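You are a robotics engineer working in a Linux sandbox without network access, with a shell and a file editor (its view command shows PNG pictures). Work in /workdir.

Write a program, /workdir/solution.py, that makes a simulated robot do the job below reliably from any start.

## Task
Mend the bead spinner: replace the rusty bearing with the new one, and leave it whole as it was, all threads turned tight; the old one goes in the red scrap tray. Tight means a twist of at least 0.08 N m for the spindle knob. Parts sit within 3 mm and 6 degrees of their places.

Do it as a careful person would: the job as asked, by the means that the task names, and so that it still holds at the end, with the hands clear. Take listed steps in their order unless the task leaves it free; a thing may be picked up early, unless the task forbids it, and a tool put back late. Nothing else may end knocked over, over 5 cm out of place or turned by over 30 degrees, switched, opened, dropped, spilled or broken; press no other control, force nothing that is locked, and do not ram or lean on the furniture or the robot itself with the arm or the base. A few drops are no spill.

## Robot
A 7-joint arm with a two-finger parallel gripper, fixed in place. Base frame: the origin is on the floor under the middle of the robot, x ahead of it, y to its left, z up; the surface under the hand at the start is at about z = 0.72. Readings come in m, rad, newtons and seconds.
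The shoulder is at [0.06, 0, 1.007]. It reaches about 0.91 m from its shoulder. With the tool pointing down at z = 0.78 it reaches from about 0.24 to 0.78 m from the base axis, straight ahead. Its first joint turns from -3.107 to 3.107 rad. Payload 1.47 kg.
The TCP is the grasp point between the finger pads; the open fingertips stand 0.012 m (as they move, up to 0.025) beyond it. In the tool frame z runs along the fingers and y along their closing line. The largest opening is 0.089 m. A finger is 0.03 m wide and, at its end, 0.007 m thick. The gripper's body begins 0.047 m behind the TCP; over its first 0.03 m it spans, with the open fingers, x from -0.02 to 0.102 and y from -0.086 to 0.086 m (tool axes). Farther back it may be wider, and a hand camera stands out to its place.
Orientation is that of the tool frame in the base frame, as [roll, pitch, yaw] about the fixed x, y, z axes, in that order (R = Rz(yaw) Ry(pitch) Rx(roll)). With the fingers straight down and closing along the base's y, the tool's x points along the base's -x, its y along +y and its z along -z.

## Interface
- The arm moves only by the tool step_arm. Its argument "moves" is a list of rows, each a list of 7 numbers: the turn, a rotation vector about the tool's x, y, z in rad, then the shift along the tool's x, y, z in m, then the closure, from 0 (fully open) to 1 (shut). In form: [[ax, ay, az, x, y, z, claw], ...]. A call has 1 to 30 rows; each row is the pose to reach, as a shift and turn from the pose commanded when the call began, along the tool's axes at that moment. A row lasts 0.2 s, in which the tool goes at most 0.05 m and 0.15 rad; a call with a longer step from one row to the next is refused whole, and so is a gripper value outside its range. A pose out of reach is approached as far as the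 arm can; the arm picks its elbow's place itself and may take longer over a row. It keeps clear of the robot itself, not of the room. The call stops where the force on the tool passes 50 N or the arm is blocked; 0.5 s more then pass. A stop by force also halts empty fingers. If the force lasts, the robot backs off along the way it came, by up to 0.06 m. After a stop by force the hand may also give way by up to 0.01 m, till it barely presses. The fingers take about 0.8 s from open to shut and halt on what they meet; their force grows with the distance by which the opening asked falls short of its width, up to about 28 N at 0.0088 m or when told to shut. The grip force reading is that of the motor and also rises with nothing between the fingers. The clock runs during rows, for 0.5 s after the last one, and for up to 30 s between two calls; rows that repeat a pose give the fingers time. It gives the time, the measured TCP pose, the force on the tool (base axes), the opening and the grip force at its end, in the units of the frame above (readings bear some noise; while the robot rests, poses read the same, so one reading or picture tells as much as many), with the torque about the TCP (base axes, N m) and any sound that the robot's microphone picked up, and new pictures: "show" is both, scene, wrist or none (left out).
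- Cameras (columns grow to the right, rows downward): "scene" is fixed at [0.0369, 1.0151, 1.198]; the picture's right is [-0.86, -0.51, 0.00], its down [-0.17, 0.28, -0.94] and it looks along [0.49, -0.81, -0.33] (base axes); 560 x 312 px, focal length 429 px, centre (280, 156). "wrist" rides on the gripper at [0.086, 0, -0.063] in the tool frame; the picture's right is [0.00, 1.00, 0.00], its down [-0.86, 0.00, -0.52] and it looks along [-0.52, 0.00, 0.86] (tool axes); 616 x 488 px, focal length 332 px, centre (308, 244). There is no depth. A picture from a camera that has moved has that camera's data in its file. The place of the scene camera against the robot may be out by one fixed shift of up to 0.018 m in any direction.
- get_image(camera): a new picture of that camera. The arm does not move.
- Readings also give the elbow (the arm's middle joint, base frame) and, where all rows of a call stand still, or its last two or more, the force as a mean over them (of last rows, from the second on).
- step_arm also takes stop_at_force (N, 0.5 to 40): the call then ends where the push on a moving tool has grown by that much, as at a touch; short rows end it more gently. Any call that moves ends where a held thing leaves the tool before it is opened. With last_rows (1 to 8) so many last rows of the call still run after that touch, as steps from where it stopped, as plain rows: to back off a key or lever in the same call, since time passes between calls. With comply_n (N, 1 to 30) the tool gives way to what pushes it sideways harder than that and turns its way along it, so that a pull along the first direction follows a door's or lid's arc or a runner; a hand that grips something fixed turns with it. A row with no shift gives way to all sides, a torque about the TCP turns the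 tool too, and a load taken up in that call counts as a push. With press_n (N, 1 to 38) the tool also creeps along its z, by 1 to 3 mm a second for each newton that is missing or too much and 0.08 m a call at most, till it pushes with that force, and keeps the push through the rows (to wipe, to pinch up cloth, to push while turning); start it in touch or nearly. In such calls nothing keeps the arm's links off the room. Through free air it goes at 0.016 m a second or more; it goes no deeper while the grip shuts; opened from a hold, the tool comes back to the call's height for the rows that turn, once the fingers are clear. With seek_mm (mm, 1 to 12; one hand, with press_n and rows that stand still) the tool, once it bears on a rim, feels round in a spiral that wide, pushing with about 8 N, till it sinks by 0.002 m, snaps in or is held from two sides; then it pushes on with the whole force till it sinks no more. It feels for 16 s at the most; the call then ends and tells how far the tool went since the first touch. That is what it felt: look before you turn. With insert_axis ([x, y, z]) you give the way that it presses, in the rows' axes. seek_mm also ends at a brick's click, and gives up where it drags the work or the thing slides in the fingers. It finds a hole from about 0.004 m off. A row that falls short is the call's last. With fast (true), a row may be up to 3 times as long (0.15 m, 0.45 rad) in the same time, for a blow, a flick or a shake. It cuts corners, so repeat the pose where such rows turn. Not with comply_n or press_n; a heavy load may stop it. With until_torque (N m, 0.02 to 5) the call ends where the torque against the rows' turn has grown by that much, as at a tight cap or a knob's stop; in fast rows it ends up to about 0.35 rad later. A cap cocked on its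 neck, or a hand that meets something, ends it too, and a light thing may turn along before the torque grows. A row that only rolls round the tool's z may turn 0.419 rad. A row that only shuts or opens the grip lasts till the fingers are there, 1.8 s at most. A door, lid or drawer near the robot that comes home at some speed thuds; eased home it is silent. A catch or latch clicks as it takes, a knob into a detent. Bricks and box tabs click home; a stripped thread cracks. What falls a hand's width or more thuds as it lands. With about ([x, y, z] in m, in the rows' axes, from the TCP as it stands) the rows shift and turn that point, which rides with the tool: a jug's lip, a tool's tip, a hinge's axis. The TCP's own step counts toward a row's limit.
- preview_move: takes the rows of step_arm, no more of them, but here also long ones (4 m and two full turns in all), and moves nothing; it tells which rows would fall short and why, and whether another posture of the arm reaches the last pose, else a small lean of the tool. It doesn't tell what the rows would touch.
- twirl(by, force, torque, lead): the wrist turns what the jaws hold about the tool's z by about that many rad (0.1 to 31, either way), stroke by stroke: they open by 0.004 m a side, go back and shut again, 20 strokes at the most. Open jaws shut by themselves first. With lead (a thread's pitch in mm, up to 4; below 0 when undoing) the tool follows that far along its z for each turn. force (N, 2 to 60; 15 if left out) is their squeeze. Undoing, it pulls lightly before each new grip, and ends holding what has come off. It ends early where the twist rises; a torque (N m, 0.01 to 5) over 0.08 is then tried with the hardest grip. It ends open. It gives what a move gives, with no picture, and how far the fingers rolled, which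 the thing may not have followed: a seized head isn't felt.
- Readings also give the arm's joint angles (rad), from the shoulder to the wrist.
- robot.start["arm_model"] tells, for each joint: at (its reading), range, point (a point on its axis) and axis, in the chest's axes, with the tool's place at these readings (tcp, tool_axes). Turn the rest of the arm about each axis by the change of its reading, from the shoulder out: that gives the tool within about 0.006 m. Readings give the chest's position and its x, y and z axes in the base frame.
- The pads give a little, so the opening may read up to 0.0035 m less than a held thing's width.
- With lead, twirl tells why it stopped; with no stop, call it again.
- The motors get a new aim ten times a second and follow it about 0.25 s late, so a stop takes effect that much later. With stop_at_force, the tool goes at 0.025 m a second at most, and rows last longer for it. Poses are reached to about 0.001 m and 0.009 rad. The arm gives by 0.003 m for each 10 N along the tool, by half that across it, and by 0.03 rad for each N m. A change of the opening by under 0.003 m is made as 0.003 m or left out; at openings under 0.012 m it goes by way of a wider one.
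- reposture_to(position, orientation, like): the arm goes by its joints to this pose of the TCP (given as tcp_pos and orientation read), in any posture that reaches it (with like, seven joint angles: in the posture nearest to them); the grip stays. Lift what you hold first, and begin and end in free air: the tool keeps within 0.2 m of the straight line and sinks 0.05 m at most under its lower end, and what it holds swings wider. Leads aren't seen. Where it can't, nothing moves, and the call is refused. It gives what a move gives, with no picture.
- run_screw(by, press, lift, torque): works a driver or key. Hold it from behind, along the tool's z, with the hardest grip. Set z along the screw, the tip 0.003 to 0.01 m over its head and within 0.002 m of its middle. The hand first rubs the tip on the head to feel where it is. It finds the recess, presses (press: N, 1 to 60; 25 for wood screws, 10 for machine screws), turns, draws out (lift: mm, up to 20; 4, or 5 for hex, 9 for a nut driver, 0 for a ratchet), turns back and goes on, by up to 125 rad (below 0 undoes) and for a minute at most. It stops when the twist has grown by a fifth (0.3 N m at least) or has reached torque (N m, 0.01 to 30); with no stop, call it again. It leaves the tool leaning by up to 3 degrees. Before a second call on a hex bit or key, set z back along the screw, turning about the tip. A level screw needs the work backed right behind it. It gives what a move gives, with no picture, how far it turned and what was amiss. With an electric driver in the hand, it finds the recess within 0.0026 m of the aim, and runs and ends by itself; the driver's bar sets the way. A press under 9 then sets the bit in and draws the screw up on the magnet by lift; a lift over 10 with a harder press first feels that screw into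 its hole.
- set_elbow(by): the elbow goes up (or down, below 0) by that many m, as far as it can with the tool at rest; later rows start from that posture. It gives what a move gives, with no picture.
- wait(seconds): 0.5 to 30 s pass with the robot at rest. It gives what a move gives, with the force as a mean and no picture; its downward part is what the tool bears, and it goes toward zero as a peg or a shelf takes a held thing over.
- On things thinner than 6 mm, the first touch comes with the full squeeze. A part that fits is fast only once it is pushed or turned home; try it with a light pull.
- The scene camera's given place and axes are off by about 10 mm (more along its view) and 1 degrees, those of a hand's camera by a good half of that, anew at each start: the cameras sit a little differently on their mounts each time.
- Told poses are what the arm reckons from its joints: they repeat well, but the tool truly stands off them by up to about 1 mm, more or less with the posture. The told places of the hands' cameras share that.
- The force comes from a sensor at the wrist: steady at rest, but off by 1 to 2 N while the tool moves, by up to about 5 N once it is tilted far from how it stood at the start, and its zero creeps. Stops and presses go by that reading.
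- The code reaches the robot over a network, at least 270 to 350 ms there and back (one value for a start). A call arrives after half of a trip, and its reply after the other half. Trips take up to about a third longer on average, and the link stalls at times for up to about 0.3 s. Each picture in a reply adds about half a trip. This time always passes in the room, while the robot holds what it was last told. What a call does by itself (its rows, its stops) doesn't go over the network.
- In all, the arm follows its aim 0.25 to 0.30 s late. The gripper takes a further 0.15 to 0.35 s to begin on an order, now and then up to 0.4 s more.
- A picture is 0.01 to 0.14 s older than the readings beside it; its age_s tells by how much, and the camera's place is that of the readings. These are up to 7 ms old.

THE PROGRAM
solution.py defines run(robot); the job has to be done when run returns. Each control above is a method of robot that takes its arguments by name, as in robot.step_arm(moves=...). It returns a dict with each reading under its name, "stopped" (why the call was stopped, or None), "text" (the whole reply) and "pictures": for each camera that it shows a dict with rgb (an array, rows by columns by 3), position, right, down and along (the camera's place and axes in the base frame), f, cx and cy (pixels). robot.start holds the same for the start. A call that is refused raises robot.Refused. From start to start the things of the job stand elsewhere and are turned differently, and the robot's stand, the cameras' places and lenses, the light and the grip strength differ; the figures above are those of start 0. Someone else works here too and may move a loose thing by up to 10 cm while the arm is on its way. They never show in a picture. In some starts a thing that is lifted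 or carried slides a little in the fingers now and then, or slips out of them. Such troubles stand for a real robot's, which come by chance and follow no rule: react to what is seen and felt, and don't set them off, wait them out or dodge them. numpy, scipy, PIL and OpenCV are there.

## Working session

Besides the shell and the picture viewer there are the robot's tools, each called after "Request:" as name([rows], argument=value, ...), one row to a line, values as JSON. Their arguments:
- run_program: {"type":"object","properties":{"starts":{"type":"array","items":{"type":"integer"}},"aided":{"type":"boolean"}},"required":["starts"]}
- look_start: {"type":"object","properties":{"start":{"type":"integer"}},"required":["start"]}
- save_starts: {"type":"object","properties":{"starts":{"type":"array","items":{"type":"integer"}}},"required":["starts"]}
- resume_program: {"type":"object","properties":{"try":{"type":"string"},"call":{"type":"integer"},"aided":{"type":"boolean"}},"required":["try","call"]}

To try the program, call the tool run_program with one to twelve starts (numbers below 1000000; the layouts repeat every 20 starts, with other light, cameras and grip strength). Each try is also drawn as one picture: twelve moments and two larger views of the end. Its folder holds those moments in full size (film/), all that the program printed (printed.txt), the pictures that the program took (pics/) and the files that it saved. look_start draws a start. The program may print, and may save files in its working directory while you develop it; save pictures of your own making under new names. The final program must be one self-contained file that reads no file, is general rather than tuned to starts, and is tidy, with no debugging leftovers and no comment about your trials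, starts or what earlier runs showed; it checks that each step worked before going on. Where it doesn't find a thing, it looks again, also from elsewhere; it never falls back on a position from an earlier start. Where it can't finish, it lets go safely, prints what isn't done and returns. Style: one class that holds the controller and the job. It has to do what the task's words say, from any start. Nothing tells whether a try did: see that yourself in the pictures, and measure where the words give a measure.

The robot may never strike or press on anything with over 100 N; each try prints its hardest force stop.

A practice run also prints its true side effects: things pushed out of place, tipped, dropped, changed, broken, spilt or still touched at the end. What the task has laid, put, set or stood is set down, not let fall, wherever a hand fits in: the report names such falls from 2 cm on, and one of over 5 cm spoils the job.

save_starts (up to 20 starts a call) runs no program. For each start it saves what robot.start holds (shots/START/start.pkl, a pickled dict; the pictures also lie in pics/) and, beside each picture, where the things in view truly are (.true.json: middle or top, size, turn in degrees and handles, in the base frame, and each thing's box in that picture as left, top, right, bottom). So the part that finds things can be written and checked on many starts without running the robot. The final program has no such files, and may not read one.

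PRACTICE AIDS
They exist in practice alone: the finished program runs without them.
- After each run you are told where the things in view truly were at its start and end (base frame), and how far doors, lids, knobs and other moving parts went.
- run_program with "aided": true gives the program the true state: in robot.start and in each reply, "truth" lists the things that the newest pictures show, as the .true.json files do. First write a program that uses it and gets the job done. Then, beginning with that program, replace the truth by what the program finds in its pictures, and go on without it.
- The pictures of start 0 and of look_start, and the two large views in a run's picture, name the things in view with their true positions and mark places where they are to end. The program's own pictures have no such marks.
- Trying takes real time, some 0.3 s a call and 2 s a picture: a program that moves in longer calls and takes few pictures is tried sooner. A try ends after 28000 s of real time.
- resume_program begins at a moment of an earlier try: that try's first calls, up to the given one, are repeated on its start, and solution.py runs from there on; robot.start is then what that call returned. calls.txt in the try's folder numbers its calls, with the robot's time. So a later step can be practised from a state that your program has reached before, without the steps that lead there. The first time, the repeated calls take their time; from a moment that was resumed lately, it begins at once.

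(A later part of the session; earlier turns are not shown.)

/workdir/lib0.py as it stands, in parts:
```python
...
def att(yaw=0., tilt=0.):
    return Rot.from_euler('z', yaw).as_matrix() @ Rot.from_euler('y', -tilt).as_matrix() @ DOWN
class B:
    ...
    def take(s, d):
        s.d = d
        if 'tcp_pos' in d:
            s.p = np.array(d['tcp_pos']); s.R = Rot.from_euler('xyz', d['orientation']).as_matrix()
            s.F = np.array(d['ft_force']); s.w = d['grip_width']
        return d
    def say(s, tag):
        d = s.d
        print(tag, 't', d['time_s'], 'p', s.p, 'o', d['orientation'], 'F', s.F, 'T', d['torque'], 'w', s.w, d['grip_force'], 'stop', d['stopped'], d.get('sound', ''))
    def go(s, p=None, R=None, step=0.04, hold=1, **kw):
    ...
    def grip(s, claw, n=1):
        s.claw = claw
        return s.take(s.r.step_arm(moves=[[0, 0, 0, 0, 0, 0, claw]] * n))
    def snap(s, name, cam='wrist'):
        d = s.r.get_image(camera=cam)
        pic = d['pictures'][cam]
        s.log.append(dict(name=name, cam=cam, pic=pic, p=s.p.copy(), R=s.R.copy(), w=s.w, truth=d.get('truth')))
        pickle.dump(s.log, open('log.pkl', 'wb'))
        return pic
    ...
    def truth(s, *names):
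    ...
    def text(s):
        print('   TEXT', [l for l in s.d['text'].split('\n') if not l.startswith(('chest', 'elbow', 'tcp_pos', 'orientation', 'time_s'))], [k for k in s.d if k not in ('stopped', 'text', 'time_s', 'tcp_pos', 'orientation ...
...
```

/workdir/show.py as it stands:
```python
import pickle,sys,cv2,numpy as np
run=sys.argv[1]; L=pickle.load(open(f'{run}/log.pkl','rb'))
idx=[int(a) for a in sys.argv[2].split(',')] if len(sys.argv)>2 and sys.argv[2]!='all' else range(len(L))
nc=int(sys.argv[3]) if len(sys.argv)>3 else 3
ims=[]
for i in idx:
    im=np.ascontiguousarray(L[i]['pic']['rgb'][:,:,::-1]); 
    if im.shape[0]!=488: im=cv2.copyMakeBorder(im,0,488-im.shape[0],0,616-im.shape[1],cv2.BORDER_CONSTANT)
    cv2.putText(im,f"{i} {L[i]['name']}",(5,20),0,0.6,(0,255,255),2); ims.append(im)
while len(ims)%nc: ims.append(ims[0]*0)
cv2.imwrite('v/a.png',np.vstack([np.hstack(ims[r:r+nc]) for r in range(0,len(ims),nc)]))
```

View /workdir/v/a.png

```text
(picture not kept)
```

```bash
cd /workdir
cat >> lib0.py <<'E'
    def down(s, dz, f=4, step=0.005, **kw):
        s.go(s.p + [0, 0, -dz], step=step, hold=0, stop_at_force=f, **kw)
    def over(s, p, R, step=0.04):
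        s.go(p, R, step=step, hold=2); s.go(p, R, hold=1)
E
cat > e3.py <<'E'
def run(robot):
    b = B(robot); b.take(robot.wait(seconds=0.5)); b.claw = 1.0
    S = np.array([0.485, 0.264, 0.0]); Z = np.array([0, 0, 1.]); R = att(-0.3)
    P1 = S + [-0.13, -0.14, 0]; P2 = S + [-0.13, -0.22, 0]; Q = S + [0, -0.17, 0]
    b.go(P1 + Z * 0.91, R); b.over(P1 + Z * 0.80, R); b.snap('knob over peg')
    b.down(0.035); b.say('knob down'); b.text()
    b.grip(0.55); b.say('open'); b.go(P1 + Z * 0.80, R, step=0.015); b.truth('spindle knob')
    b.go(P1 + Z * 0.91, R); b.over(S + Z * 0.91, R); b.snap('over grip'); b.over(S + Z * 0.862, R, 0.015); b.snap('at grip')
    b.grip(1.0); b.say('grip')
    for i in range(3):
        b.go(b.p + Z * 0.004, step=0.002, hold=2); b.say('lift')
    b.go(S + Z * 0.92, R, step=0.01, hold=2); b.say('lifted'); b.truth('twirl grip', 'spinner bowl')
    b.go(P2 + Z * 0.92, R); b.over(P2 + Z * 0.81, R); b.snap('grip over peg')
    b.down(0.035); b.say('grip down')
    b.grip(0.55); b.go(P2 + Z * 0.82, R, step=0.015); b.truth('twirl grip')
    b.go(P2 + Z * 0.91, R); b.over(S + Z * 0.91, R); b.snap('over bowl'); b.over(S + Z * 0.833, R, 0.015); b.snap('at bowl')
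    b.grip(1.0); b.say('grip bowl')
    for i in range(3):
        b.go(b.p + Z * 0.004, step=0.002, hold=2); b.say('lift')
    b.go(S + Z * 0.935, R, step=0.01, hold=2); b.say('lifted'); b.truth('spinner bowl', 'rusty bearing')
    b.go(Q + Z * 0.935, R); b.over(Q + Z * 0.81, R); b.down(0.03); b.say('bowl down')
    b.grip(0.55); b.go(Q + Z * 0.85, R, step=0.015); b.truth('spinner bowl')
    b.go(Q + Z * 0.92, R); b.over(S + Z * 0.92, R); T = b.truth('rusty bearing', 'spinner foot'); print(list(T))
    Rt = att(-1.05, 0.61); h = Rt @ np.array([0.007, 0, 0.0215])
    b.claw = 0.45
    b.over(S + Z * 0.90 - h, Rt); b.say('tilted'); b.text(); b.snap('tilt over')
    b.over(S + Z * 0.84 - h, Rt, 0.015); b.say('tilted'); b.snap('tilt mid')
E
cat lib0.py e3.py > solution.py
```

```text
(no output)
```

Request:
resume_program(try="004_start0", call=25, aided=true)

```text
start 0: the program ran to its end; ended at 313 s after 66 calls; force stops 0; side effects: none; picture: runs/005_start0/film.png
truly, at the start (base frame, m): new bearing middle [0.355, 0.404, 0.753], turned -90.0 degrees; spinner bowl middle [0.485, 0.264, 0.806], turned -90.0 degrees; twirl grip middle [0.485, 0.264, 0.842], turned -90.0 degrees; spindle knob middle [0.485, 0.264, 0.867], turned -90.0 degrees; red scrap tray top [0.495, 0.464, 0.748], turned 90.0 degrees; spinner foot middle [0.485, 0.264, 0.806], turned -90.0 degrees; bead spinner project board middle [0.435, 0.264, 0.737], turned -90.0 degrees; red scrap tray middle [0.495, 0.464, 0.756], turned -90.0 degrees; bead spinner leaflet middle [0.778, 0.334, 0.853], turned -105.0 degrees
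truly, at the end (base frame, m): new bearing middle [0.355, 0.404, 0.753], turned -90.0 degrees; spinner bowl middle [0.484, 0.094, 0.765], turned -90.0 degrees; twirl grip middle [0.355, 0.045, 0.763], turned -90.0 degrees; spindle knob middle [0.355, 0.124, 0.756], turned -108.0 degrees; rusty bearing middle [0.485, 0.264, 0.779], turned -90.0 degrees; red scrap tray top [0.495, 0.464, 0.748], turned 90.0 degrees; spinner foot middle [0.485, 0.264, 0.806], turned -90.0 degrees; bead spinner project board middle [0.435, 0.264, 0.737], turned -90.0 degrees; red scrap tray middle [0.495, 0.464, 0.756], turned -90.0 degrees; bead spinner leaflet middle [0.778, 0.334, 0.853], turned -105.0 degrees
 [0.02, -0.11, -0.01] w 0.0179 27.9 stop stopped in row 8: the force on the tool changed by as much as was asked; the commanded pose now lies on the row's line, as far along as the tool got 
   TRUTH twirl grip {'centre': [0.355, 0.045, 0.763], 'yaw': -90.0, 'tilt': 0, 'foot_top_z': [0.748, 0.778]}
grip bowl t 276.2 p [0.4859 0.2642 0.8329] o [3.135, -0.005, 2.839] F [-0.4 -0.3  0.5] T [0.01, -0.05, -0.01] w 0.0218 27.9 stop None 
lift t 278.1 p [0.4855 0.264  0.8369] o [3.135, -0.005, 2.842] F [-0.7 -0.5 -0.3] T [0.07, -0.11, -0.02] w 0.0218 27.5 stop None 
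lift t 280.0 p [0.4853 0.264  0.8414] o [3.135, -0.005, 2.842] F [ 0.  -0.5  0. ] T [0.08, -0.01, -0.01] w 0.0218 27.6 stop None 
lift t 281.8 p [0.4853 0.2639 0.8452] o [3.134, -0.005, 2.84] F [ 0.2 -0.3 -0.2] T [0.04, 0.04, -0.01] w 0.0218 28.1 stop None 
lifted t 284.9 p [0.4849 0.2644 0.9351] o [-3.14, -0.002, 2.842] F [-0.3 -0.4 -0.4] T [0.05, -0.04, -0.01] w 0.0218 27.7 stop None 
   TRUTH spinner bowl {'centre': [0.484, 0.264, 0.908], 'yaw': -90.0, 'tilt': 1, 'foot_top_z': [0.887, 0.93]}
   TRUTH rusty bearing {'centre': [0.485, 0.264, 0.779], 'yaw': -90.0, 'tilt': 0, 'foot_top_z': [0.774, 0.785]}
bowl down t 293.4 p [0.4848 0.0934 0.792 ] o [3.138, 0.005, 2.842] F [-0.8  0.   0.9] T [-0.02, -0.03, -0.01] w 0.0218 27.9 stop stopped in row 6: the force on the tool changed by as much as was asked; the commanded pose now lies on the row's line, as far along as the tool got 
   TRUTH spinner bowl {'centre': [0.484, 0.094, 0.765], 'yaw': -90.0, 'tilt': 0, 'foot_top_z': [0.744, 0.786]}
   TRUTH rusty bearing {'centre': [0.485, 0.264, 0.779], 'yaw': -90.0, 'tilt': 0, 'foot_top_z': [0.774, 0.785]}
   TRUTH spinner foot {'centre': [0.485, 0.264, 0.806], 'yaw': -90.0, 'tilt': 0, 'foot_top_z': [0.744, 0.868]}
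['new bearing', 'spinner bowl', 'twirl grip', 'spindle knob', 'rusty bearing', 'spinner foot', 'bead spinner project board', 'red scrap tray', 'bead spinner leaflet']
tilted t 308.1 p [0.4817 0.2702 0.9211] o [3.142, 0.612, 2.089] F [ 0.1 -0.5  0.5] T [0.08, 0.04, 0.03] w 0.0488 0.1 stop None 
   TEXT ['ft_force: [0.1, -0.5, 0.5]', 'torque: [0.08, 0.04, 0.03]', 'grip_width: 0.0488', 'grip_force: 0.1', 'joint angles: [0.476, 0.295, 0.379, 1.881, -0.712, 1.304, -0.929]', "joints allow a turn about the tool's z of: [4.014, -2.094]"] ["joints allow a turn about the tool's z of"]
tilted t 312.0 p [0.4823 0.2699 0.8624] o [-3.14, 0.612, 2.097] F [ 0.1 -0.8  1. ] T [0.15, 0.05, 0.05] w 0.0488 0.1 stop None
```

```bash
cd /workdir; d=$(ls -d runs/* | tail -1); echo $d; cut -c1-220 $d/printed.txt | head -22; python3 show.py $d all 4;  python3 -c "
import cv2
im=cv2.imread('v/a.png');cv2.imwrite('v/a.png',cv2.resize(im,None,fx=.75,fy=.75,interpolation=cv2.INTER_AREA))"
```

```text
runs/005_start0
knob down t 227.2 p [0.3556 0.1238 0.7704] o [-3.141, -0.002, 2.834] F [-0.5 -0.7  0.2] T [0.07, -0.06, -0.01] w 0.0218 27.9 stop stopped in row 8: the force on the tool changed by as much as was asked; the commanded pos
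   TEXT ['ft_force: [-0.5, -0.7, 0.2]', 'torque: [0.07, -0.06, -0.01]', 'grip_width: 0.0218', 'grip_force: 27.9', 'joint angles: [-0.01, -0.049, 0.419, 2.784, 0.051, 0.405, -2.475]', "joints allow a turn about the tool's
open t 228.8 p [0.3556 0.1238 0.7704] o [-3.142, -0.002, 2.836] F [-0.4 -0.5  0.2] T [0.07, -0.07, -0.01] w 0.0398 0.0 stop None 
   TRUTH spindle knob {'centre': [0.355, 0.124, 0.756], 'yaw': -108.0, 'tilt': 0, 'foot_top_z': [0.748, 0.765]}
grip t 242.5 p [0.4848 0.2637 0.8627] o [3.136, 0.003, 2.845] F [0.1 0.4 0.4] T [-0.03, 0.0, -0.01] w 0.0179 28.2 stop None 
lift t 244.4 p [0.4851 0.2638 0.8665] o [3.136, 0.003, 2.845] F [ 0.2 -0.3  0.3] T [0.03, 0.03, -0.01] w 0.0179 28.1 stop None 
lift t 246.3 p [0.4848 0.2637 0.8706] o [3.136, 0.003, 2.845] F [-0.4 -0.3  0.3] T [0.04, -0.06, -0.01] w 0.0179 28.1 stop None 
lift t 248.1 p [0.4848 0.2639 0.8745] o [3.136, 0.003, 2.845] F [-0.1 -0.2  0. ] T [0.03, -0.01, -0.01] w 0.0179 27.9 stop None 
lifted t 250.4 p [0.4852 0.2642 0.9201] o [-3.14, -0.002, 2.838] F [-0.3 -0.4  0.2] T [0.06, -0.05, -0.01] w 0.0179 28.0 stop None 
   TRUTH twirl grip {'centre': [0.485, 0.264, 0.899], 'yaw': -90.0, 'tilt': 0, 'foot_top_z': [0.884, 0.914]}
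   TRUTH spinner bowl {'centre': [0.485, 0.264, 0.806], 'yaw': -90.0, 'tilt': 0, 'foot_top_z': [0.785, 0.827]}
grip down t 260.1 p [0.3558 0.0442 0.7835] o [3.14, -0.005, 2.843] F [-0.8 -0.1  0.4] T [0.02, -0.11, -0.01] w 0.0179 27.9 stop stopped in row 8: the force on the tool changed by as much as was asked; the commanded pose 
   TRUTH twirl grip {'centre': [0.355, 0.045, 0.763], 'yaw': -90.0, 'tilt': 0, 'foot_top_z': [0.748, 0.778]}
grip bowl t 276.2 p [0.4859 0.2642 0.8329] o [3.135, -0.005, 2.839] F [-0.4 -0.3  0.5] T [0.01, -0.05, -0.01] w 0.0218 27.9 stop None 
lift t 278.1 p [0.4855 0.264  0.8369] o [3.135, -0.005, 2.842] F [-0.7 -0.5 -0.3] T [0.07, -0.11, -0.02] w 0.0218 27.5 stop None 
lift t 280.0 p [0.4853 0.264  0.8414] o [3.135, -0.005, 2.842] F [ 0.  -0.5  0. ] T [0.08, -0.01, -0.01] w 0.0218 27.6 stop None 
lift t 281.8 p [0.4853 0.2639 0.8452] o [3.134, -0.005, 2.84] F [ 0.2 -0.3 -0.2] T [0.04, 0.04, -0.01] w 0.0218 28.1 stop None 
lifted t 284.9 p [0.4849 0.2644 0.9351] o [-3.14, -0.002, 2.842] F [-0.3 -0.4 -0.4] T [0.05, -0.04, -0.01] w 0.0218 27.7 stop None 
   TRUTH spinner bowl {'centre': [0.484, 0.264, 0.908], 'yaw': -90.0, 'tilt': 1, 'foot_top_z': [0.887, 0.93]}
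   TRUTH rusty bearing {'centre': [0.485, 0.264, 0.779], 'yaw': -90.0, 'tilt': 0, 'foot_top_z': [0.774, 0.785]}
bowl down t 293.4 p [0.4848 0.0934 0.792 ] o [3.138, 0.005, 2.842] F [-0.8  0.   0.9] T [-0.02, -0.03, -0.01] w 0.0218 27.9 stop stopped in row 6: the force on the tool changed by as much as was asked; the commanded pose
   TRUTH spinner bowl {'centre': [0.484, 0.094, 0.765], 'yaw': -90.0, 'tilt': 0, 'foot_top_z': [0.744, 0.786]}
```

View /workdir/v/a.png

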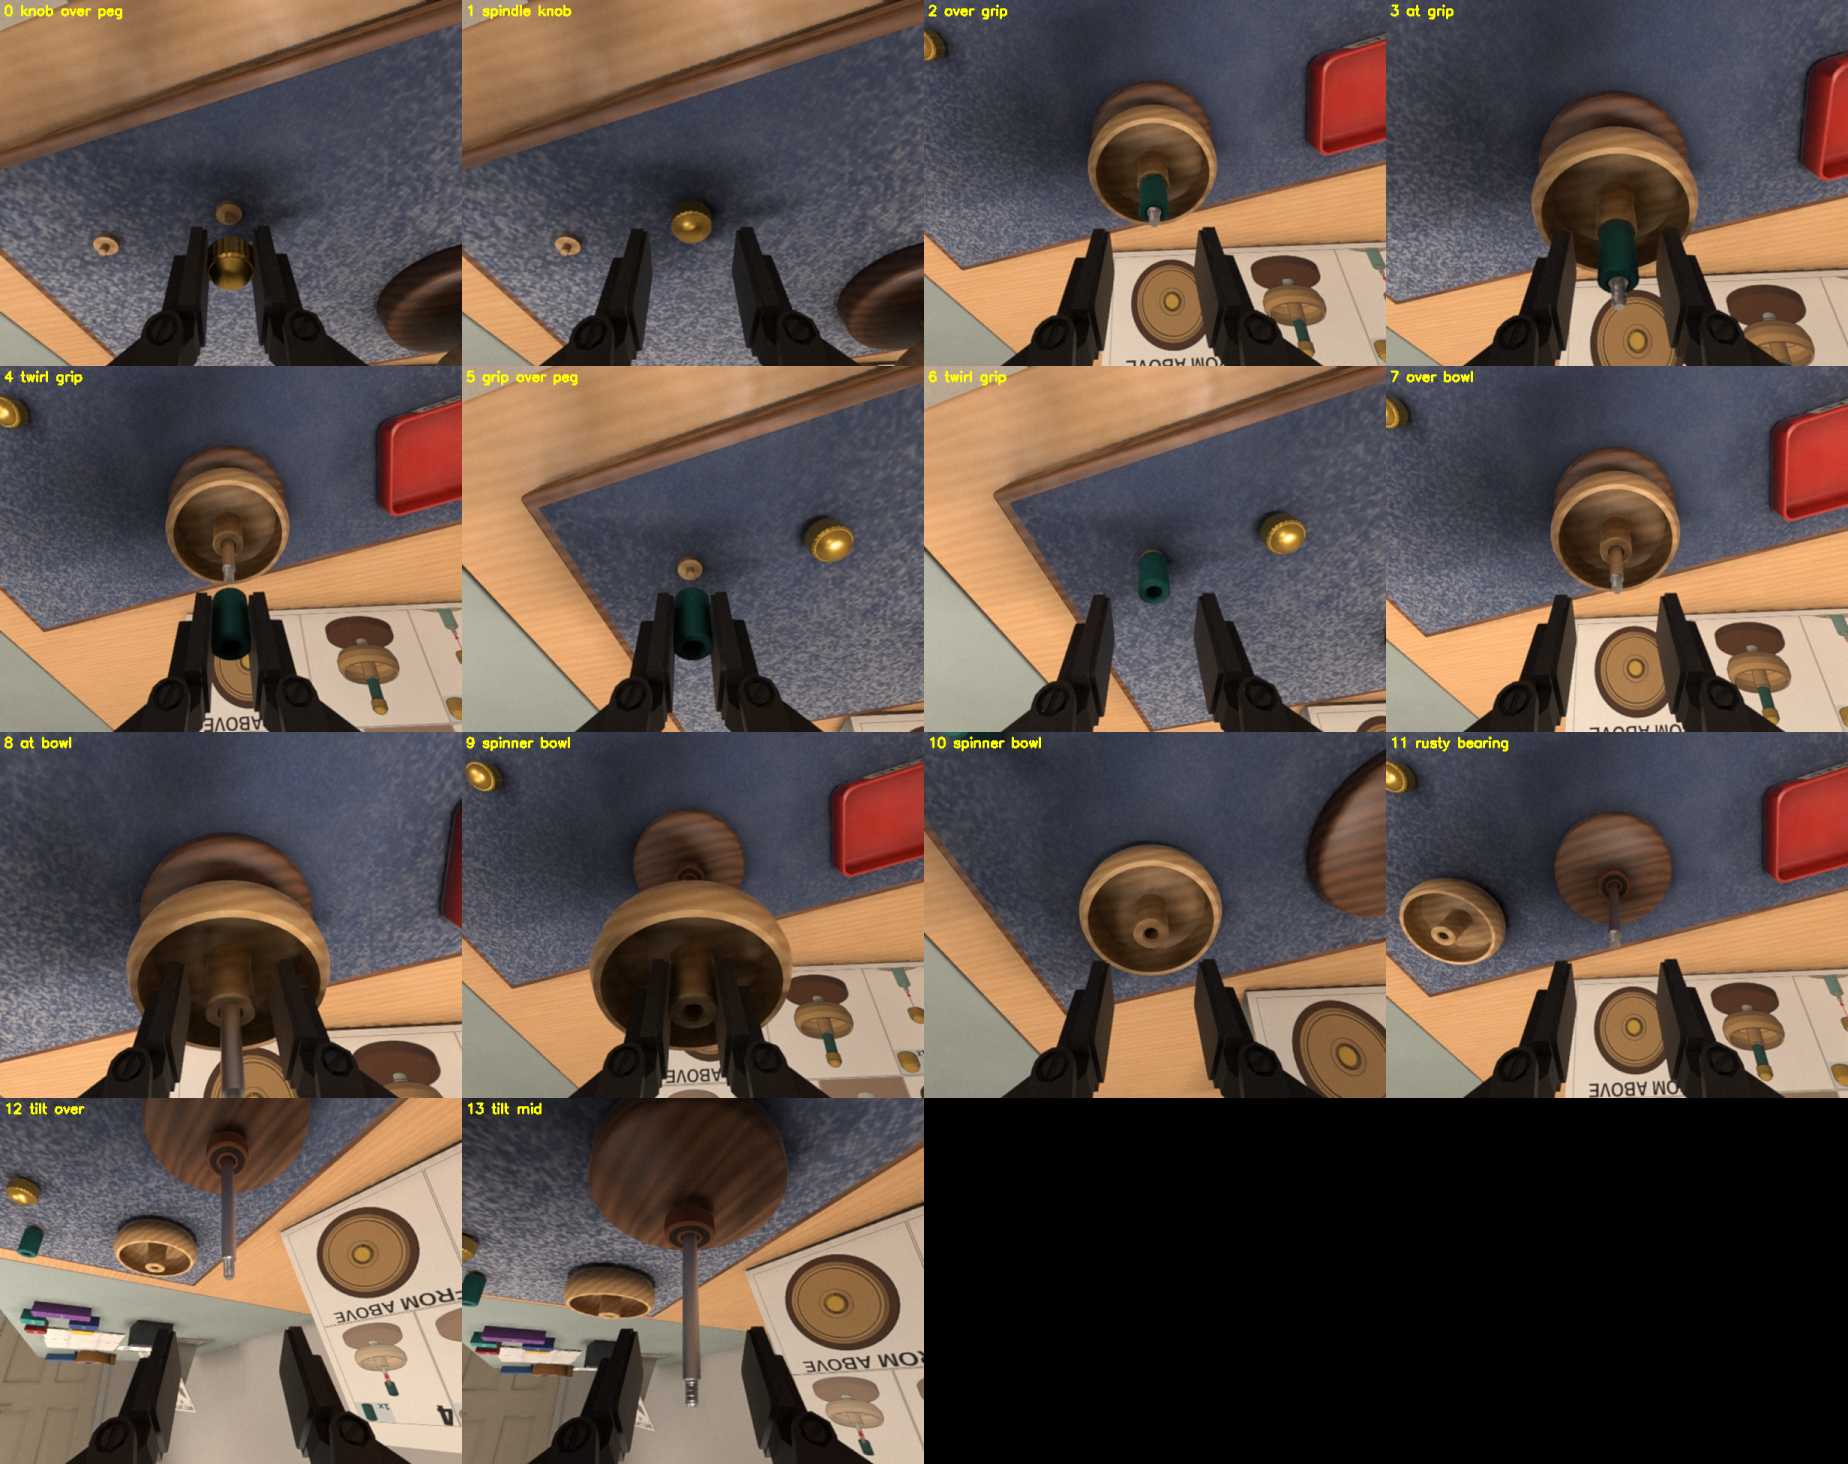

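```bash
cd /workdir; tail -1 runs/005_start0/calls.txt
sed -i "s/'stop', d\['stopped'\], d.get('sound', ''))/'stop', (d['stopped'] or '')[:60], [l for l in d['text'].split('\\\\n') if 'sound' in l or 'hear' in l])/" lib0.py
cat > e4.py <<'E'
def run(robot):
    b = B(robot); b.take(robot.wait(seconds=0.5)); b.claw = 0.45
    S = np.array([0.485, 0.264, 0.0]); Z = np.array([0, 0, 1.]); R = att(-0.3)
    P1 = S + [-0.13, -0.14, 0]; P2 = S + [-0.13, -0.22, 0]; Q = S + [0, -0.17, 0]; N = S + [-0.13, 0.14, 0]; T = S + [0.01, 0.2, 0]
    Rt = att(-1.05, 0.61); h = Rt @ np.array([0.007, 0, 0.0215]); print(h)
    b.go(S + Z * 0.80 - h, Rt, step=0.005, hold=0, stop_at_force=5); b.say('a')
    b.go(S + Z * 0.7795 - h, Rt, step=0.005, hold=0, stop_at_force=5); b.say('b'); b.snap('at old')
    b.grip(1.0); b.say('grip old'); b.snap('grip old')
    for i in range(2):
        b.go(b.p + Z * 0.004, step=0.002, hold=2); b.say('lift')
    b.go(S + Z * 0.83 - h, Rt, step=0.006, hold=1); b.say('lift')
    b.go(S + Z * 0.885 - h, Rt, step=0.006, hold=1); b.say('lifted'); b.truth('rusty bearing')
    b.go(T + Z * 0.885 - h, Rt); b.over(T + Z * 0.78 - h, Rt); b.snap('over tray'); b.text()
    b.down(0.035); b.say('old down'); b.grip(0.5); b.go(T + Z * 0.82 - h, Rt, step=0.015); b.truth('rusty bearing')
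    b.over(N + Z * 0.82 - h, Rt); b.snap('over new'); b.text()
    b.go(N + Z * 0.77 - h, Rt, step=0.015); b.go(N + Z * 0.7535 - h, Rt, step=0.005, hold=0, stop_at_force=5); b.say('at new'); b.text(); b.snap('at new')
    b.grip(1.0); b.say('grip new'); b.snap('grip new')
    b.go(N + Z * 0.77 - h, Rt, step=0.005); b.say('lift'); b.go(N + Z * 0.89 - h, Rt); b.truth('new bearing')
    b.go(S + Z * 0.89 - h, Rt); b.go(S + Z * 0.88 - h, Rt, step=0.005); b.say('over S'); b.truth('new bearing')
    for z in (0.865, 0.85, 0.82, 0.79, 0.775):
        b.go(S + Z * z - h, Rt, step=0.005, hold=0, stop_at_force=5); b.say('ins %g' % z)
        if b.d['stopped']: break
    b.truth('new bearing')
E
cat lib0.py e4.py > solution.py
```

```text
91 312.3 s get_image
```

Request:
resume_program(try="005_start0", call=91, aided=true)

```text
start 0: the program ran to its end; ended at 374 s after 44 calls; force stops 0; side effects: spinner bearing is still touched; picture: runs/006_start0/film.png
truly, at the start (base frame, m): new bearing middle [0.355, 0.404, 0.753], turned -90.0 degrees; spinner bowl middle [0.485, 0.264, 0.806], turned -90.0 degrees; twirl grip middle [0.485, 0.264, 0.842], turned -90.0 degrees; spindle knob middle [0.485, 0.264, 0.867], turned -90.0 degrees; red scrap tray top [0.495, 0.464, 0.748], turned 90.0 degrees; spinner foot middle [0.485, 0.264, 0.806], turned -90.0 degrees; bead spinner project board middle [0.435, 0.264, 0.737], turned -90.0 degrees; red scrap tray middle [0.495, 0.464, 0.756], turned -90.0 degrees; bead spinner leaflet middle [0.778, 0.334, 0.853], turned -105.0 degrees
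truly, at the end (base frame, m): new bearing middle [0.485, 0.264, 0.78], turned -90.0 degrees; spinner bowl middle [0.484, 0.094, 0.765], turned -90.0 degrees; twirl grip middle [0.355, 0.045, 0.763], turned -92.0 degrees; spindle knob middle [0.355, 0.124, 0.756], turned -108.0 degrees; rusty bearing middle [0.496, 0.465, 0.753], turned -92.0 degrees; red scrap tray top [0.495, 0.464, 0.748], turned 90.0 degrees; spinner foot middle [0.485, 0.264, 0.806], turned -90.0 degrees; bead spinner project board middle [0.435, 0.264, 0.737], turned -90.0 degrees; red scrap tray middle [0.495, 0.464, 0.756], turned -90.0 degrees; bead spinner leaflet middle [0.778, 0.334, 0.853], turned -105.0 degrees
s allow a turn about the tool's z of: [4.014, -2.269]"] ["joints allow a turn about the tool's z of"]
old down t 340.2 p [0.4921 0.4699 0.7771] o [3.14, 0.607, 2.091] F [ 0.2 -0.1  1.1] T [0.07, 0.07, 0.01] w 0.0277 27.9 stop stopped in row 8: the force on the tool changed by as much a []
   TRUTH rusty bearing {'centre': [0.496, 0.465, 0.753], 'yaw': -92.0, 'tilt': 0, 'foot_top_z': [0.748, 0.759]}
   TEXT ['ft_force: [0.1, -0.5, 0.8]', 'torque: [0.1, 0.04, 0.04]', 'grip_width: 0.0445', 'grip_force: 0.0', 'joint angles: [0.799, 0.581, 0.445, 1.698, -0.695, 1.421, -0.574]', "joints allow a turn about the tool's z of: [3.84, -2.618]"] ["joints allow a turn about the tool's z of"]
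at new t 352.2 p [0.3517 0.4107 0.7753] o [3.14, 0.611, 2.091] F [-0.2 -0.3  0.9] T [0.08, 0.02, 0.04] w 0.0445 0.0 stop  []
   TEXT ['ft_force: [-0.2, -0.3, 0.9]', 'torque: [0.08, 0.02, 0.04]', 'grip_width: 0.0445', 'grip_force: 0.0', 'joint angles: [0.819, 0.7, 0.41, 1.71, -0.752, 1.319, -0.496]', "joints allow a turn about the tool's z of: [4.189, -2.618]"] ["joints allow a turn about the tool's z of"]
grip new t 354.3 p [0.3517 0.4109 0.7754] o [3.14, 0.611, 2.089] F [0.3 0.  0.8] T [0.02, 0.07, 0.0] w 0.0277 28.2 stop  []
lift t 356.7 p [0.3523 0.4093 0.7918] o [3.14, 0.611, 2.089] F [ 0.2 -0.6  0.1] T [0.09, 0.04, 0.03] w 0.0277 28.0 stop  []
   TRUTH new bearing {'centre': [0.355, 0.403, 0.89], 'yaw': -90.0, 'tilt': 0, 'foot_top_z': [0.884, 0.895]}
over S t 363.1 p [0.4818 0.2692 0.9013] o [-3.14, 0.611, 2.095] F [-0.1 -0.5  0.3] T [0.08, 0.01, 0.05] w 0.0277 28.0 stop  []
   TRUTH new bearing {'centre': [0.485, 0.263, 0.88], 'yaw': -90.0, 'tilt': 0, 'foot_top_z': [0.874, 0.885]}
ins 0.865 t 365.6 p [0.4813 0.2707 0.8863] o [-3.14, 0.613, 2.094] F [0.2 0.  0.7] T [0.05, 0.06, 0.0] w 0.0277 27.7 stop  []
ins 0.85 t 367.0 p [0.4816 0.2703 0.8723] o [-3.14, 0.609, 2.086] F [-1.   1.5  0.7] T [0.11, 0.11, -0.01] w 0.0277 27.9 stop  []
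ins 0.82 t 369.3 p [0.4813 0.2701 0.8416] o [3.131, 0.607, 2.087] F [-1.9  1.6  1.9] T [0.17, 0.1, 0.03] w 0.0277 27.9 stop  []
ins 0.79 t 371.4 p [0.4816 0.2701 0.8119] o [3.141, 0.604, 2.094] F [-2.3  2.7  1.7] T [0.13, 0.08, 0.03] w 0.0277 27.7 stop  []
ins 0.775 t 373.2 p [0.4819 0.2702 0.8013] o [3.142, 0.611, 2.091] F [-1.5  2.3  0.7] T [0.1, 0.05, 0.03] w 0.0277 27.9 stop stopped in row 4: the force on the tool changed by as much a []
   TRUTH new bearing {'centre': [0.485, 0.264, 0.78], 'yaw': -90.0, 'tilt': 0, 'foot_top_z': [0.774, 0.785]}
```

```bash
cd /workdir; cat > last.sh <<'E'
d=$(ls -d runs/* | tail -1); echo $d; tail -1 $d/calls.txt; cut -c1-${2:-200} $d/printed.txt | head -${1:-20}; python3 show.py $d all 4;  python3 -c "
import cv2
im=cv2.imread('v/a.png');cv2.imwrite('v/a.png',cv2.resize(im,None,fx=.7,fy=.7,interpolation=cv2.INTER_AREA))"
E
bash last.sh 18
```

```text
runs/006_start0
135 374.0 s get_image
[ 0.0033 -0.0057 -0.0216]
a t 316.3 p [0.4819 0.2703 0.8221] o [3.135, 0.604, 2.091] F [ 0.4 -0.4  0.8] T [0.07, 0.08, 0.01] w 0.0488 0.0 stop  []
b t 318.1 p [0.4818 0.2704 0.8014] o [-3.138, 0.613, 2.087] F [ 0.1 -0.4  0.4] T [0.05, 0.03, 0.02] w 0.0488 0.1 stop  []
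grip old t 320.9 p [0.4817 0.2701 0.8014] o [-3.138, 0.613, 2.087] F [ 0.1 -0.3  0.4] T [0.04, 0.03, 0.01] w 0.0277 28.3 stop  []
lift t 323.2 p [0.4817 0.27   0.8049] o [-3.138, 0.613, 2.087] F [ 0.2 -0.1  0.1] T [0.01, 0.04, 0.01] w 0.0277 27.9 stop  []
lift t 325.1 p [0.4819 0.2701 0.809 ] o [-3.138, 0.613, 2.087] F [ 0.1 -0.7  0.5] T [0.11, 0.05, 0.03] w 0.0277 27.8 stop  []
lift t 327.7 p [0.4815 0.2695 0.8515] o [-3.14, 0.613, 2.096] F [ 0.1 -0.3  0.3] T [0.05, 0.03, 0.02] w 0.0277 27.8 stop  []
lifted t 330.8 p [0.4812 0.2693 0.9066] o [-3.14, 0.604, 2.09] F [-0.1 -0.5  0.1] T [0.06, 0.0, 0.04] w 0.0277 28.0 stop  []
   TRUTH rusty bearing {'centre': [0.484, 0.264, 0.885], 'yaw': -90.0, 'tilt': 1, 'foot_top_z': [0.879, 0.891]}
   TEXT ['ft_force: [0.4, -0.6, 0.3]', 'torque: [0.1, 0.09, 0.01]', 'grip_width: 0.0277', 'grip_force: 27.7', 'joint angles: [0.853, 1.077, 0.339, 0.946, -0.805, 1.553, -0.833]', "joints allow a turn 
old down t 340.2 p [0.4921 0.4699 0.7771] o [3.14, 0.607, 2.091] F [ 0.2 -0.1  1.1] T [0.07, 0.07, 0.01] w 0.0277 27.9 stop stopped in row 8: the force on the tool changed by as much a []
   TRUTH rusty bearing {'centre': [0.496, 0.465, 0.753], 'yaw': -92.0, 'tilt': 0, 'foot_top_z': [0.748, 0.759]}
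   TEXT ['ft_force: [0.1, -0.5, 0.8]', 'torque: [0.1, 0.04, 0.04]', 'grip_width: 0.0445', 'grip_force: 0.0', 'joint angles: [0.799, 0.581, 0.445, 1.698, -0.695, 1.421, -0.574]', "joints allow a turn a
at new t 352.2 p [0.3517 0.4107 0.7753] o [3.14, 0.611, 2.091] F [-0.2 -0.3  0.9] T [0.08, 0.02, 0.04] w 0.0445 0.0 stop  []
   TEXT ['ft_force: [-0.2, -0.3, 0.9]', 'torque: [0.08, 0.02, 0.04]', 'grip_width: 0.0445', 'grip_force: 0.0', 'joint angles: [0.819, 0.7, 0.41, 1.71, -0.752, 1.319, -0.496]', "joints allow a turn abo
grip new t 354.3 p [0.3517 0.4109 0.7754] o [3.14, 0.611, 2.089] F [0.3 0.  0.8] T [0.02, 0.07, 0.0] w 0.0277 28.2 stop  []
lift t 356.7 p [0.3523 0.4093 0.7918] o [3.14, 0.611, 2.089] F [ 0.2 -0.6  0.1] T [0.09, 0.04, 0.03] w 0.0277 28.0 stop  []
   TRUTH new bearing {'centre': [0.355, 0.403, 0.89], 'yaw': -90.0, 'tilt': 0, 'foot_top_z': [0.884, 0.895]}
```

View /workdir/v/a.png

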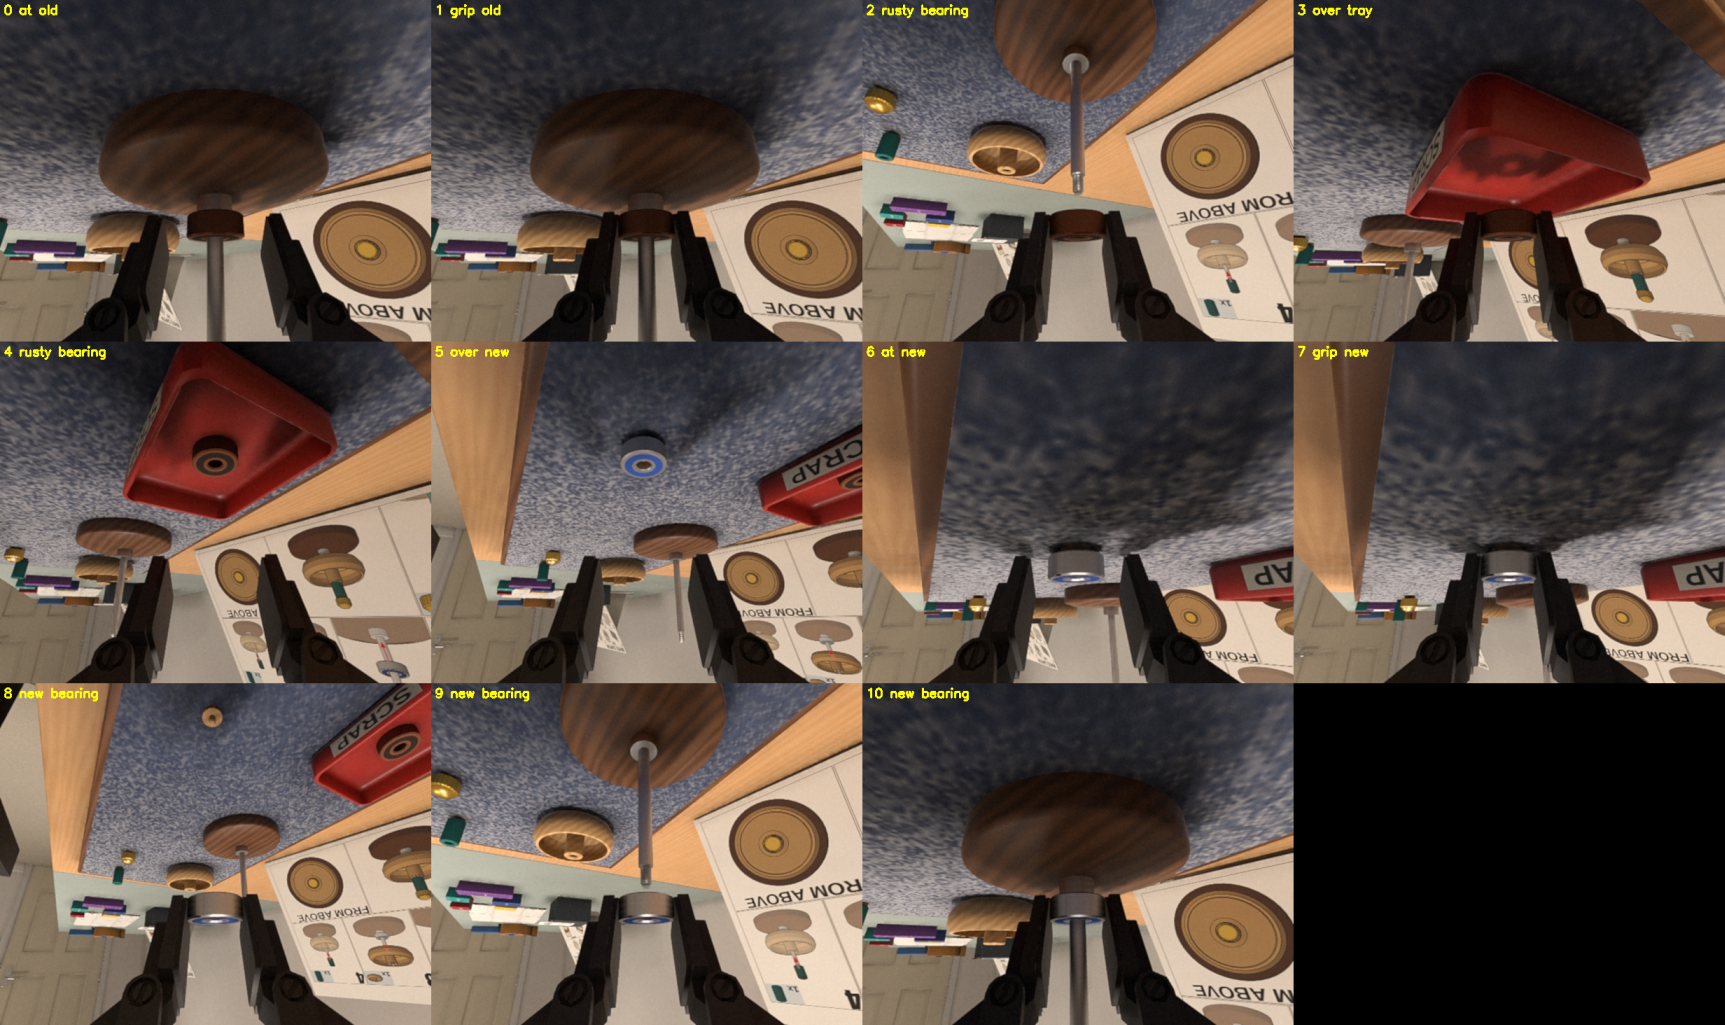

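```bash
cd /workdir
cat > e5.py <<'E'
def run(robot):
    b = B(robot); b.take(robot.wait(seconds=0.5)); b.claw = 1.0
    S = np.array([0.485, 0.264, 0.0]); Z = np.array([0, 0, 1.]); R = att(-0.3)
    P1 = S + [-0.13, -0.14, 0]; P2 = S + [-0.13, -0.22, 0]; Q = S + [0, -0.17, 0]; N = S + [-0.13, 0.14, 0]; T = S + [0.01, 0.2, 0]
    Rt = att(-1.05, 0.61); h = Rt @ np.array([0.007, 0, 0.0215])
    def tol(name, R, base, z0, z1, offs):
        ex = -R[:, 0].copy(); ex[2] = 0; ex /= np.linalg.norm(ex); ey = R[:, 1]
        for ox, oy in offs:
            o = (ex * ox + ey * oy) / 1000
            b.go(base + o + Z * (z0 + 0.006), R, step=0.01); b.go(base + o + Z * z0, R, step=0.004)
            b.go(base + o + Z * z1, R, step=0.003, hold=0, stop_at_force=5)
            d = b.p - base
            print(name, (ox, oy), 'xy', round(d @ ex * 1000, 1), round(d @ ey * 1000, 1), 'z', round(d[2], 4), 'F', round(b.F @ ex, 1), round(b.F @ ey, 1), b.F[2], 'stop' if b.d['stopped'] else '')
            b.go(b.p + Z * (z0 + 0.006 - d[2]), R, step=0.006, hold=0)
    b.go(S + Z * 0.885 - h, Rt, step=0.006)
    tol('bearing', Rt, S - h, 0.877, 0.848, [(1.5, 0), (0, 1.5), (-2.5, 0), (0, -2.5), (3.5, 0), (0, 3.5)])
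    b.truth('new bearing')
    b.go(S + Z * 0.88 - h, Rt, step=0.005); b.go(S + Z * 0.775 - h, Rt, step=0.005, hold=0, stop_at_force=8); b.say('seat')
    b.grip(0.5); b.go(S + Z * 0.90 - h, Rt, step=0.015); b.truth('new bearing')
    b.claw = 0.55; b.go(Q + Z * 0.92, R); b.over(Q + Z * 0.85, R); b.snap('over bowl'); b.go(Q + Z * 0.81, R, 0.015); b.go(Q + Z * 0.792, R, 0.005); b.grip(1.0); b.say('bowl')
    b.go(Q + Z * 0.935, R, 0.02); b.go(S + Z * 0.935, R); b.truth('spinner bowl')
    tol('bowl', R, S, 0.92, 0.89, [(1.5, 0), (0, -2.5), (-2.5, 0), (0, 3.5)])
    b.truth('spinner bowl')
    b.go(S + Z * 0.92, R, step=0.005); b.go(S + Z * 0.828, R, step=0.005, hold=0, stop_at_force=8); b.say('seat')
    b.grip(0.55); b.go(S + Z * 0.92, R, step=0.015); b.truth('spinner bowl')
    b.go(P2 + Z * 0.92, R); b.over(P2 + Z * 0.82, R); b.go(P2 + Z * 0.7835, R, 0.008); b.grip(1.0); b.say('sleeve')
    b.go(P2 + Z * 0.92, R, 0.02); b.go(S + Z * 0.92, R); b.truth('twirl grip')
    tol('sleeve', R, S, 0.907, 0.88, [(1.5, 0), (0, -2.5), (-2.5, 0), (0, 3.5)])
    b.go(S + Z * 0.907, R, step=0.005); b.go(S + Z * 0.857, R, step=0.005, hold=0, stop_at_force=8); b.say('seat')
    b.grip(0.55); b.go(S + Z * 0.92, R, step=0.015); b.truth('twirl grip')
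    b.go(P1 + Z * 0.92, R); b.over(P1 + Z * 0.81, R); b.go(P1 + Z * 0.771, R, 0.008); b.grip(1.0); b.say('knob')
    b.go(P1 + Z * 0.92, R, 0.02); b.go(S + Z * 0.91, R); b.truth('spindle knob')
    tol('knob', R, S, 0.895, 0.88, [(0, 2.5), (-2.5, 0), (0, -1.5), (1.5, 0)])
    b.go(S + Z * 0.895, R, step=0.005); b.go(S + Z * 0.88, R, step=0.003, hold=0, stop_at_force=5); b.say('knob on'); b.truth('spindle knob')
E
cat lib0.py e5.py > solution.py
```

```text
(no output)
```

Request:
resume_program(try="006_start0", call=135, aided=true)

```text
start 0: the program ran to its end; ended at 582 s after 129 calls; force stops 0; side effects: spinner knob is still touched; picture: runs/007_start0/film.png
truly, at the start (base frame, m): new bearing middle [0.355, 0.404, 0.753], turned -90.0 degrees; spinner bowl middle [0.485, 0.264, 0.806], turned -90.0 degrees; twirl grip middle [0.485, 0.264, 0.842], turned -90.0 degrees; spindle knob middle [0.485, 0.264, 0.867], turned -90.0 degrees; red scrap tray top [0.495, 0.464, 0.748], turned 90.0 degrees; spinner foot middle [0.485, 0.264, 0.806], turned -90.0 degrees; bead spinner project board middle [0.435, 0.264, 0.737], turned -90.0 degrees; red scrap tray middle [0.495, 0.464, 0.756], turned -90.0 degrees; bead spinner leaflet middle [0.778, 0.334, 0.853], turned -105.0 degrees
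truly, at the end (base frame, m): spinner bowl middle [0.482, 0.261, 0.806], turned -92.0 degrees; twirl grip middle [0.482, 0.261, 0.842], turned -91.0 degrees; spindle knob middle [0.486, 0.264, 0.877], turned -118.0 degrees; rusty bearing middle [0.496, 0.465, 0.753], turned -92.0 degrees; red scrap tray top [0.495, 0.464, 0.748], turned 90.0 degrees; spinner foot middle [0.482, 0.261, 0.806], turned -91.0 degrees; bead spinner project board middle [0.435, 0.264, 0.737], turned -90.0 degrees; red scrap tray middle [0.495, 0.464, 0.756], turned -90.0 degrees; bead spinner leaflet middle [0.778, 0.334, 0.853], turned -105.0 degrees

   TRUTH new bearing {'centre': [0.485, 0.264, 0.779], 'yaw': -90.0, 'tilt': 0, 'foot_top_z': [0.774, 0.785]}
bowl t 443.6 p [0.4849 0.0939 0.7926] o [3.136, 0.007, 2.843] F [ 0.2 -0.4  0.4] T [0.03, 0.01, -0.02] w 0.0218 27.7 stop  []
   TRUTH spinner bowl {'centre': [0.484, 0.264, 0.904], 'yaw': -92.0, 'tilt': 1, 'foot_top_z': [0.883, 0.926]}
bowl (1.5, 0) xy 1.3 -0.1 z 0.8892 F -0.4 0.3 -0.4 
bowl (0, -2.5) xy 0.4 -1.0 z 0.8947 F 0.7 3.2 -1.0 stop
bowl (-2.5, 0) xy -1.1 -0.1 z 0.9073 F 1.0 -0.1 -0.7 stop
bowl (0, 3.5) xy 0.3 3.9 z 0.9198 F -0.4 0.1 0.5 stop
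   TRUTH spinner bowl {'centre': [0.485, 0.267, 0.895], 'yaw': -92.0, 'tilt': 4, 'foot_top_z': [0.871, 0.92]}
seat t 484.5 p [0.4854 0.2638 0.8363] o [-3.14, 0.002, 2.847] F [ 0.2 -0.2  1.1] T [-0.01, -0.05, -0.01] w 0.0215 28.1 stop stopped in row 19: the force on the tool changed by as much  []
   TRUTH spinner bowl {'centre': [0.485, 0.264, 0.806], 'yaw': -92.0, 'tilt': 0, 'foot_top_z': [0.785, 0.827]}
sleeve t 498.8 p [0.3551 0.0439 0.7835] o [3.138, 0.002, 2.84] F [-0.5  0.4  0.4] T [-0.06, -0.06, -0.01] w 0.0175 28.0 stop  []
   TRUTH twirl grip {'centre': [0.484, 0.264, 0.899], 'yaw': -93.0, 'tilt': 0, 'foot_top_z': [0.884, 0.914]}
sleeve (1.5, 0) xy 1.4 0.0 z 0.891 F -0.9 0.1 0.6 stop
sleeve (0, -2.5) xy -0.3 -2.5 z 0.9015 F -0.6 1.2 0.4 stop
sleeve (-2.5, 0) xy -1.1 -0.2 z 0.8917 F 1.0 0.1 1.1 stop
sleeve (0, 3.5) xy 0.2 3.6 z 0.9025 F -0.8 -0.1 0.9 stop
seat t 534.3 p [0.485  0.2641 0.8615] o [-3.142, 0.002, 2.843] F [-0.7  0.4  1. ] T [-0.1, -0.06, -0.01] w 0.0175 28.7 stop stopped in row 10: the force on the tool changed by as much  []
   TRUTH twirl grip {'centre': [0.485, 0.264, 0.842], 'yaw': -93.0, 'tilt': 0, 'foot_top_z': [0.827, 0.857]}
knob t 547.8 p [0.3553 0.1233 0.7702] o [-3.14, 0.0, 2.841] F [-0.6  0.2  1. ] T [-0.02, -0.08, -0.01] w 0.0218 28.2 stop  []
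   TRUTH spindle knob {'centre': [0.485, 0.264, 0.896], 'yaw': -117.0, 'tilt': 0, 'foot_top_z': [0.888, 0.905]}
knob (0, 2.5) xy 1.1 3.2 z 0.89 F -0.5 0.4 1.0 stop
knob (-2.5, 0) xy -0.0 -0.2 z 0.8862 F 2.1 1.2 -0.2 stop
knob (0, -1.5) xy -0.2 -1.4 z 0.8862 F -0.9 0.3 1.2 stop
knob (1.5, 0) xy 1.3 -0.1 z 0.8901 F -0.6 0.3 0.8 stop
knob on t 580.4 p [0.4855 0.2643 0.8901] o [-3.14, 0.0, 2.849] F [-0.5  0.5  0.6] T [-0.1, -0.03, -0.01] w 0.0215 27.8 stop stopped in row 4: the force on the tool changed by as much a []
   TRUTH spindle knob {'centre': [0.486, 0.264, 0.877], 'yaw': -118.0, 'tilt': 0, 'foot_top_z': [0.868, 0.885]}
```

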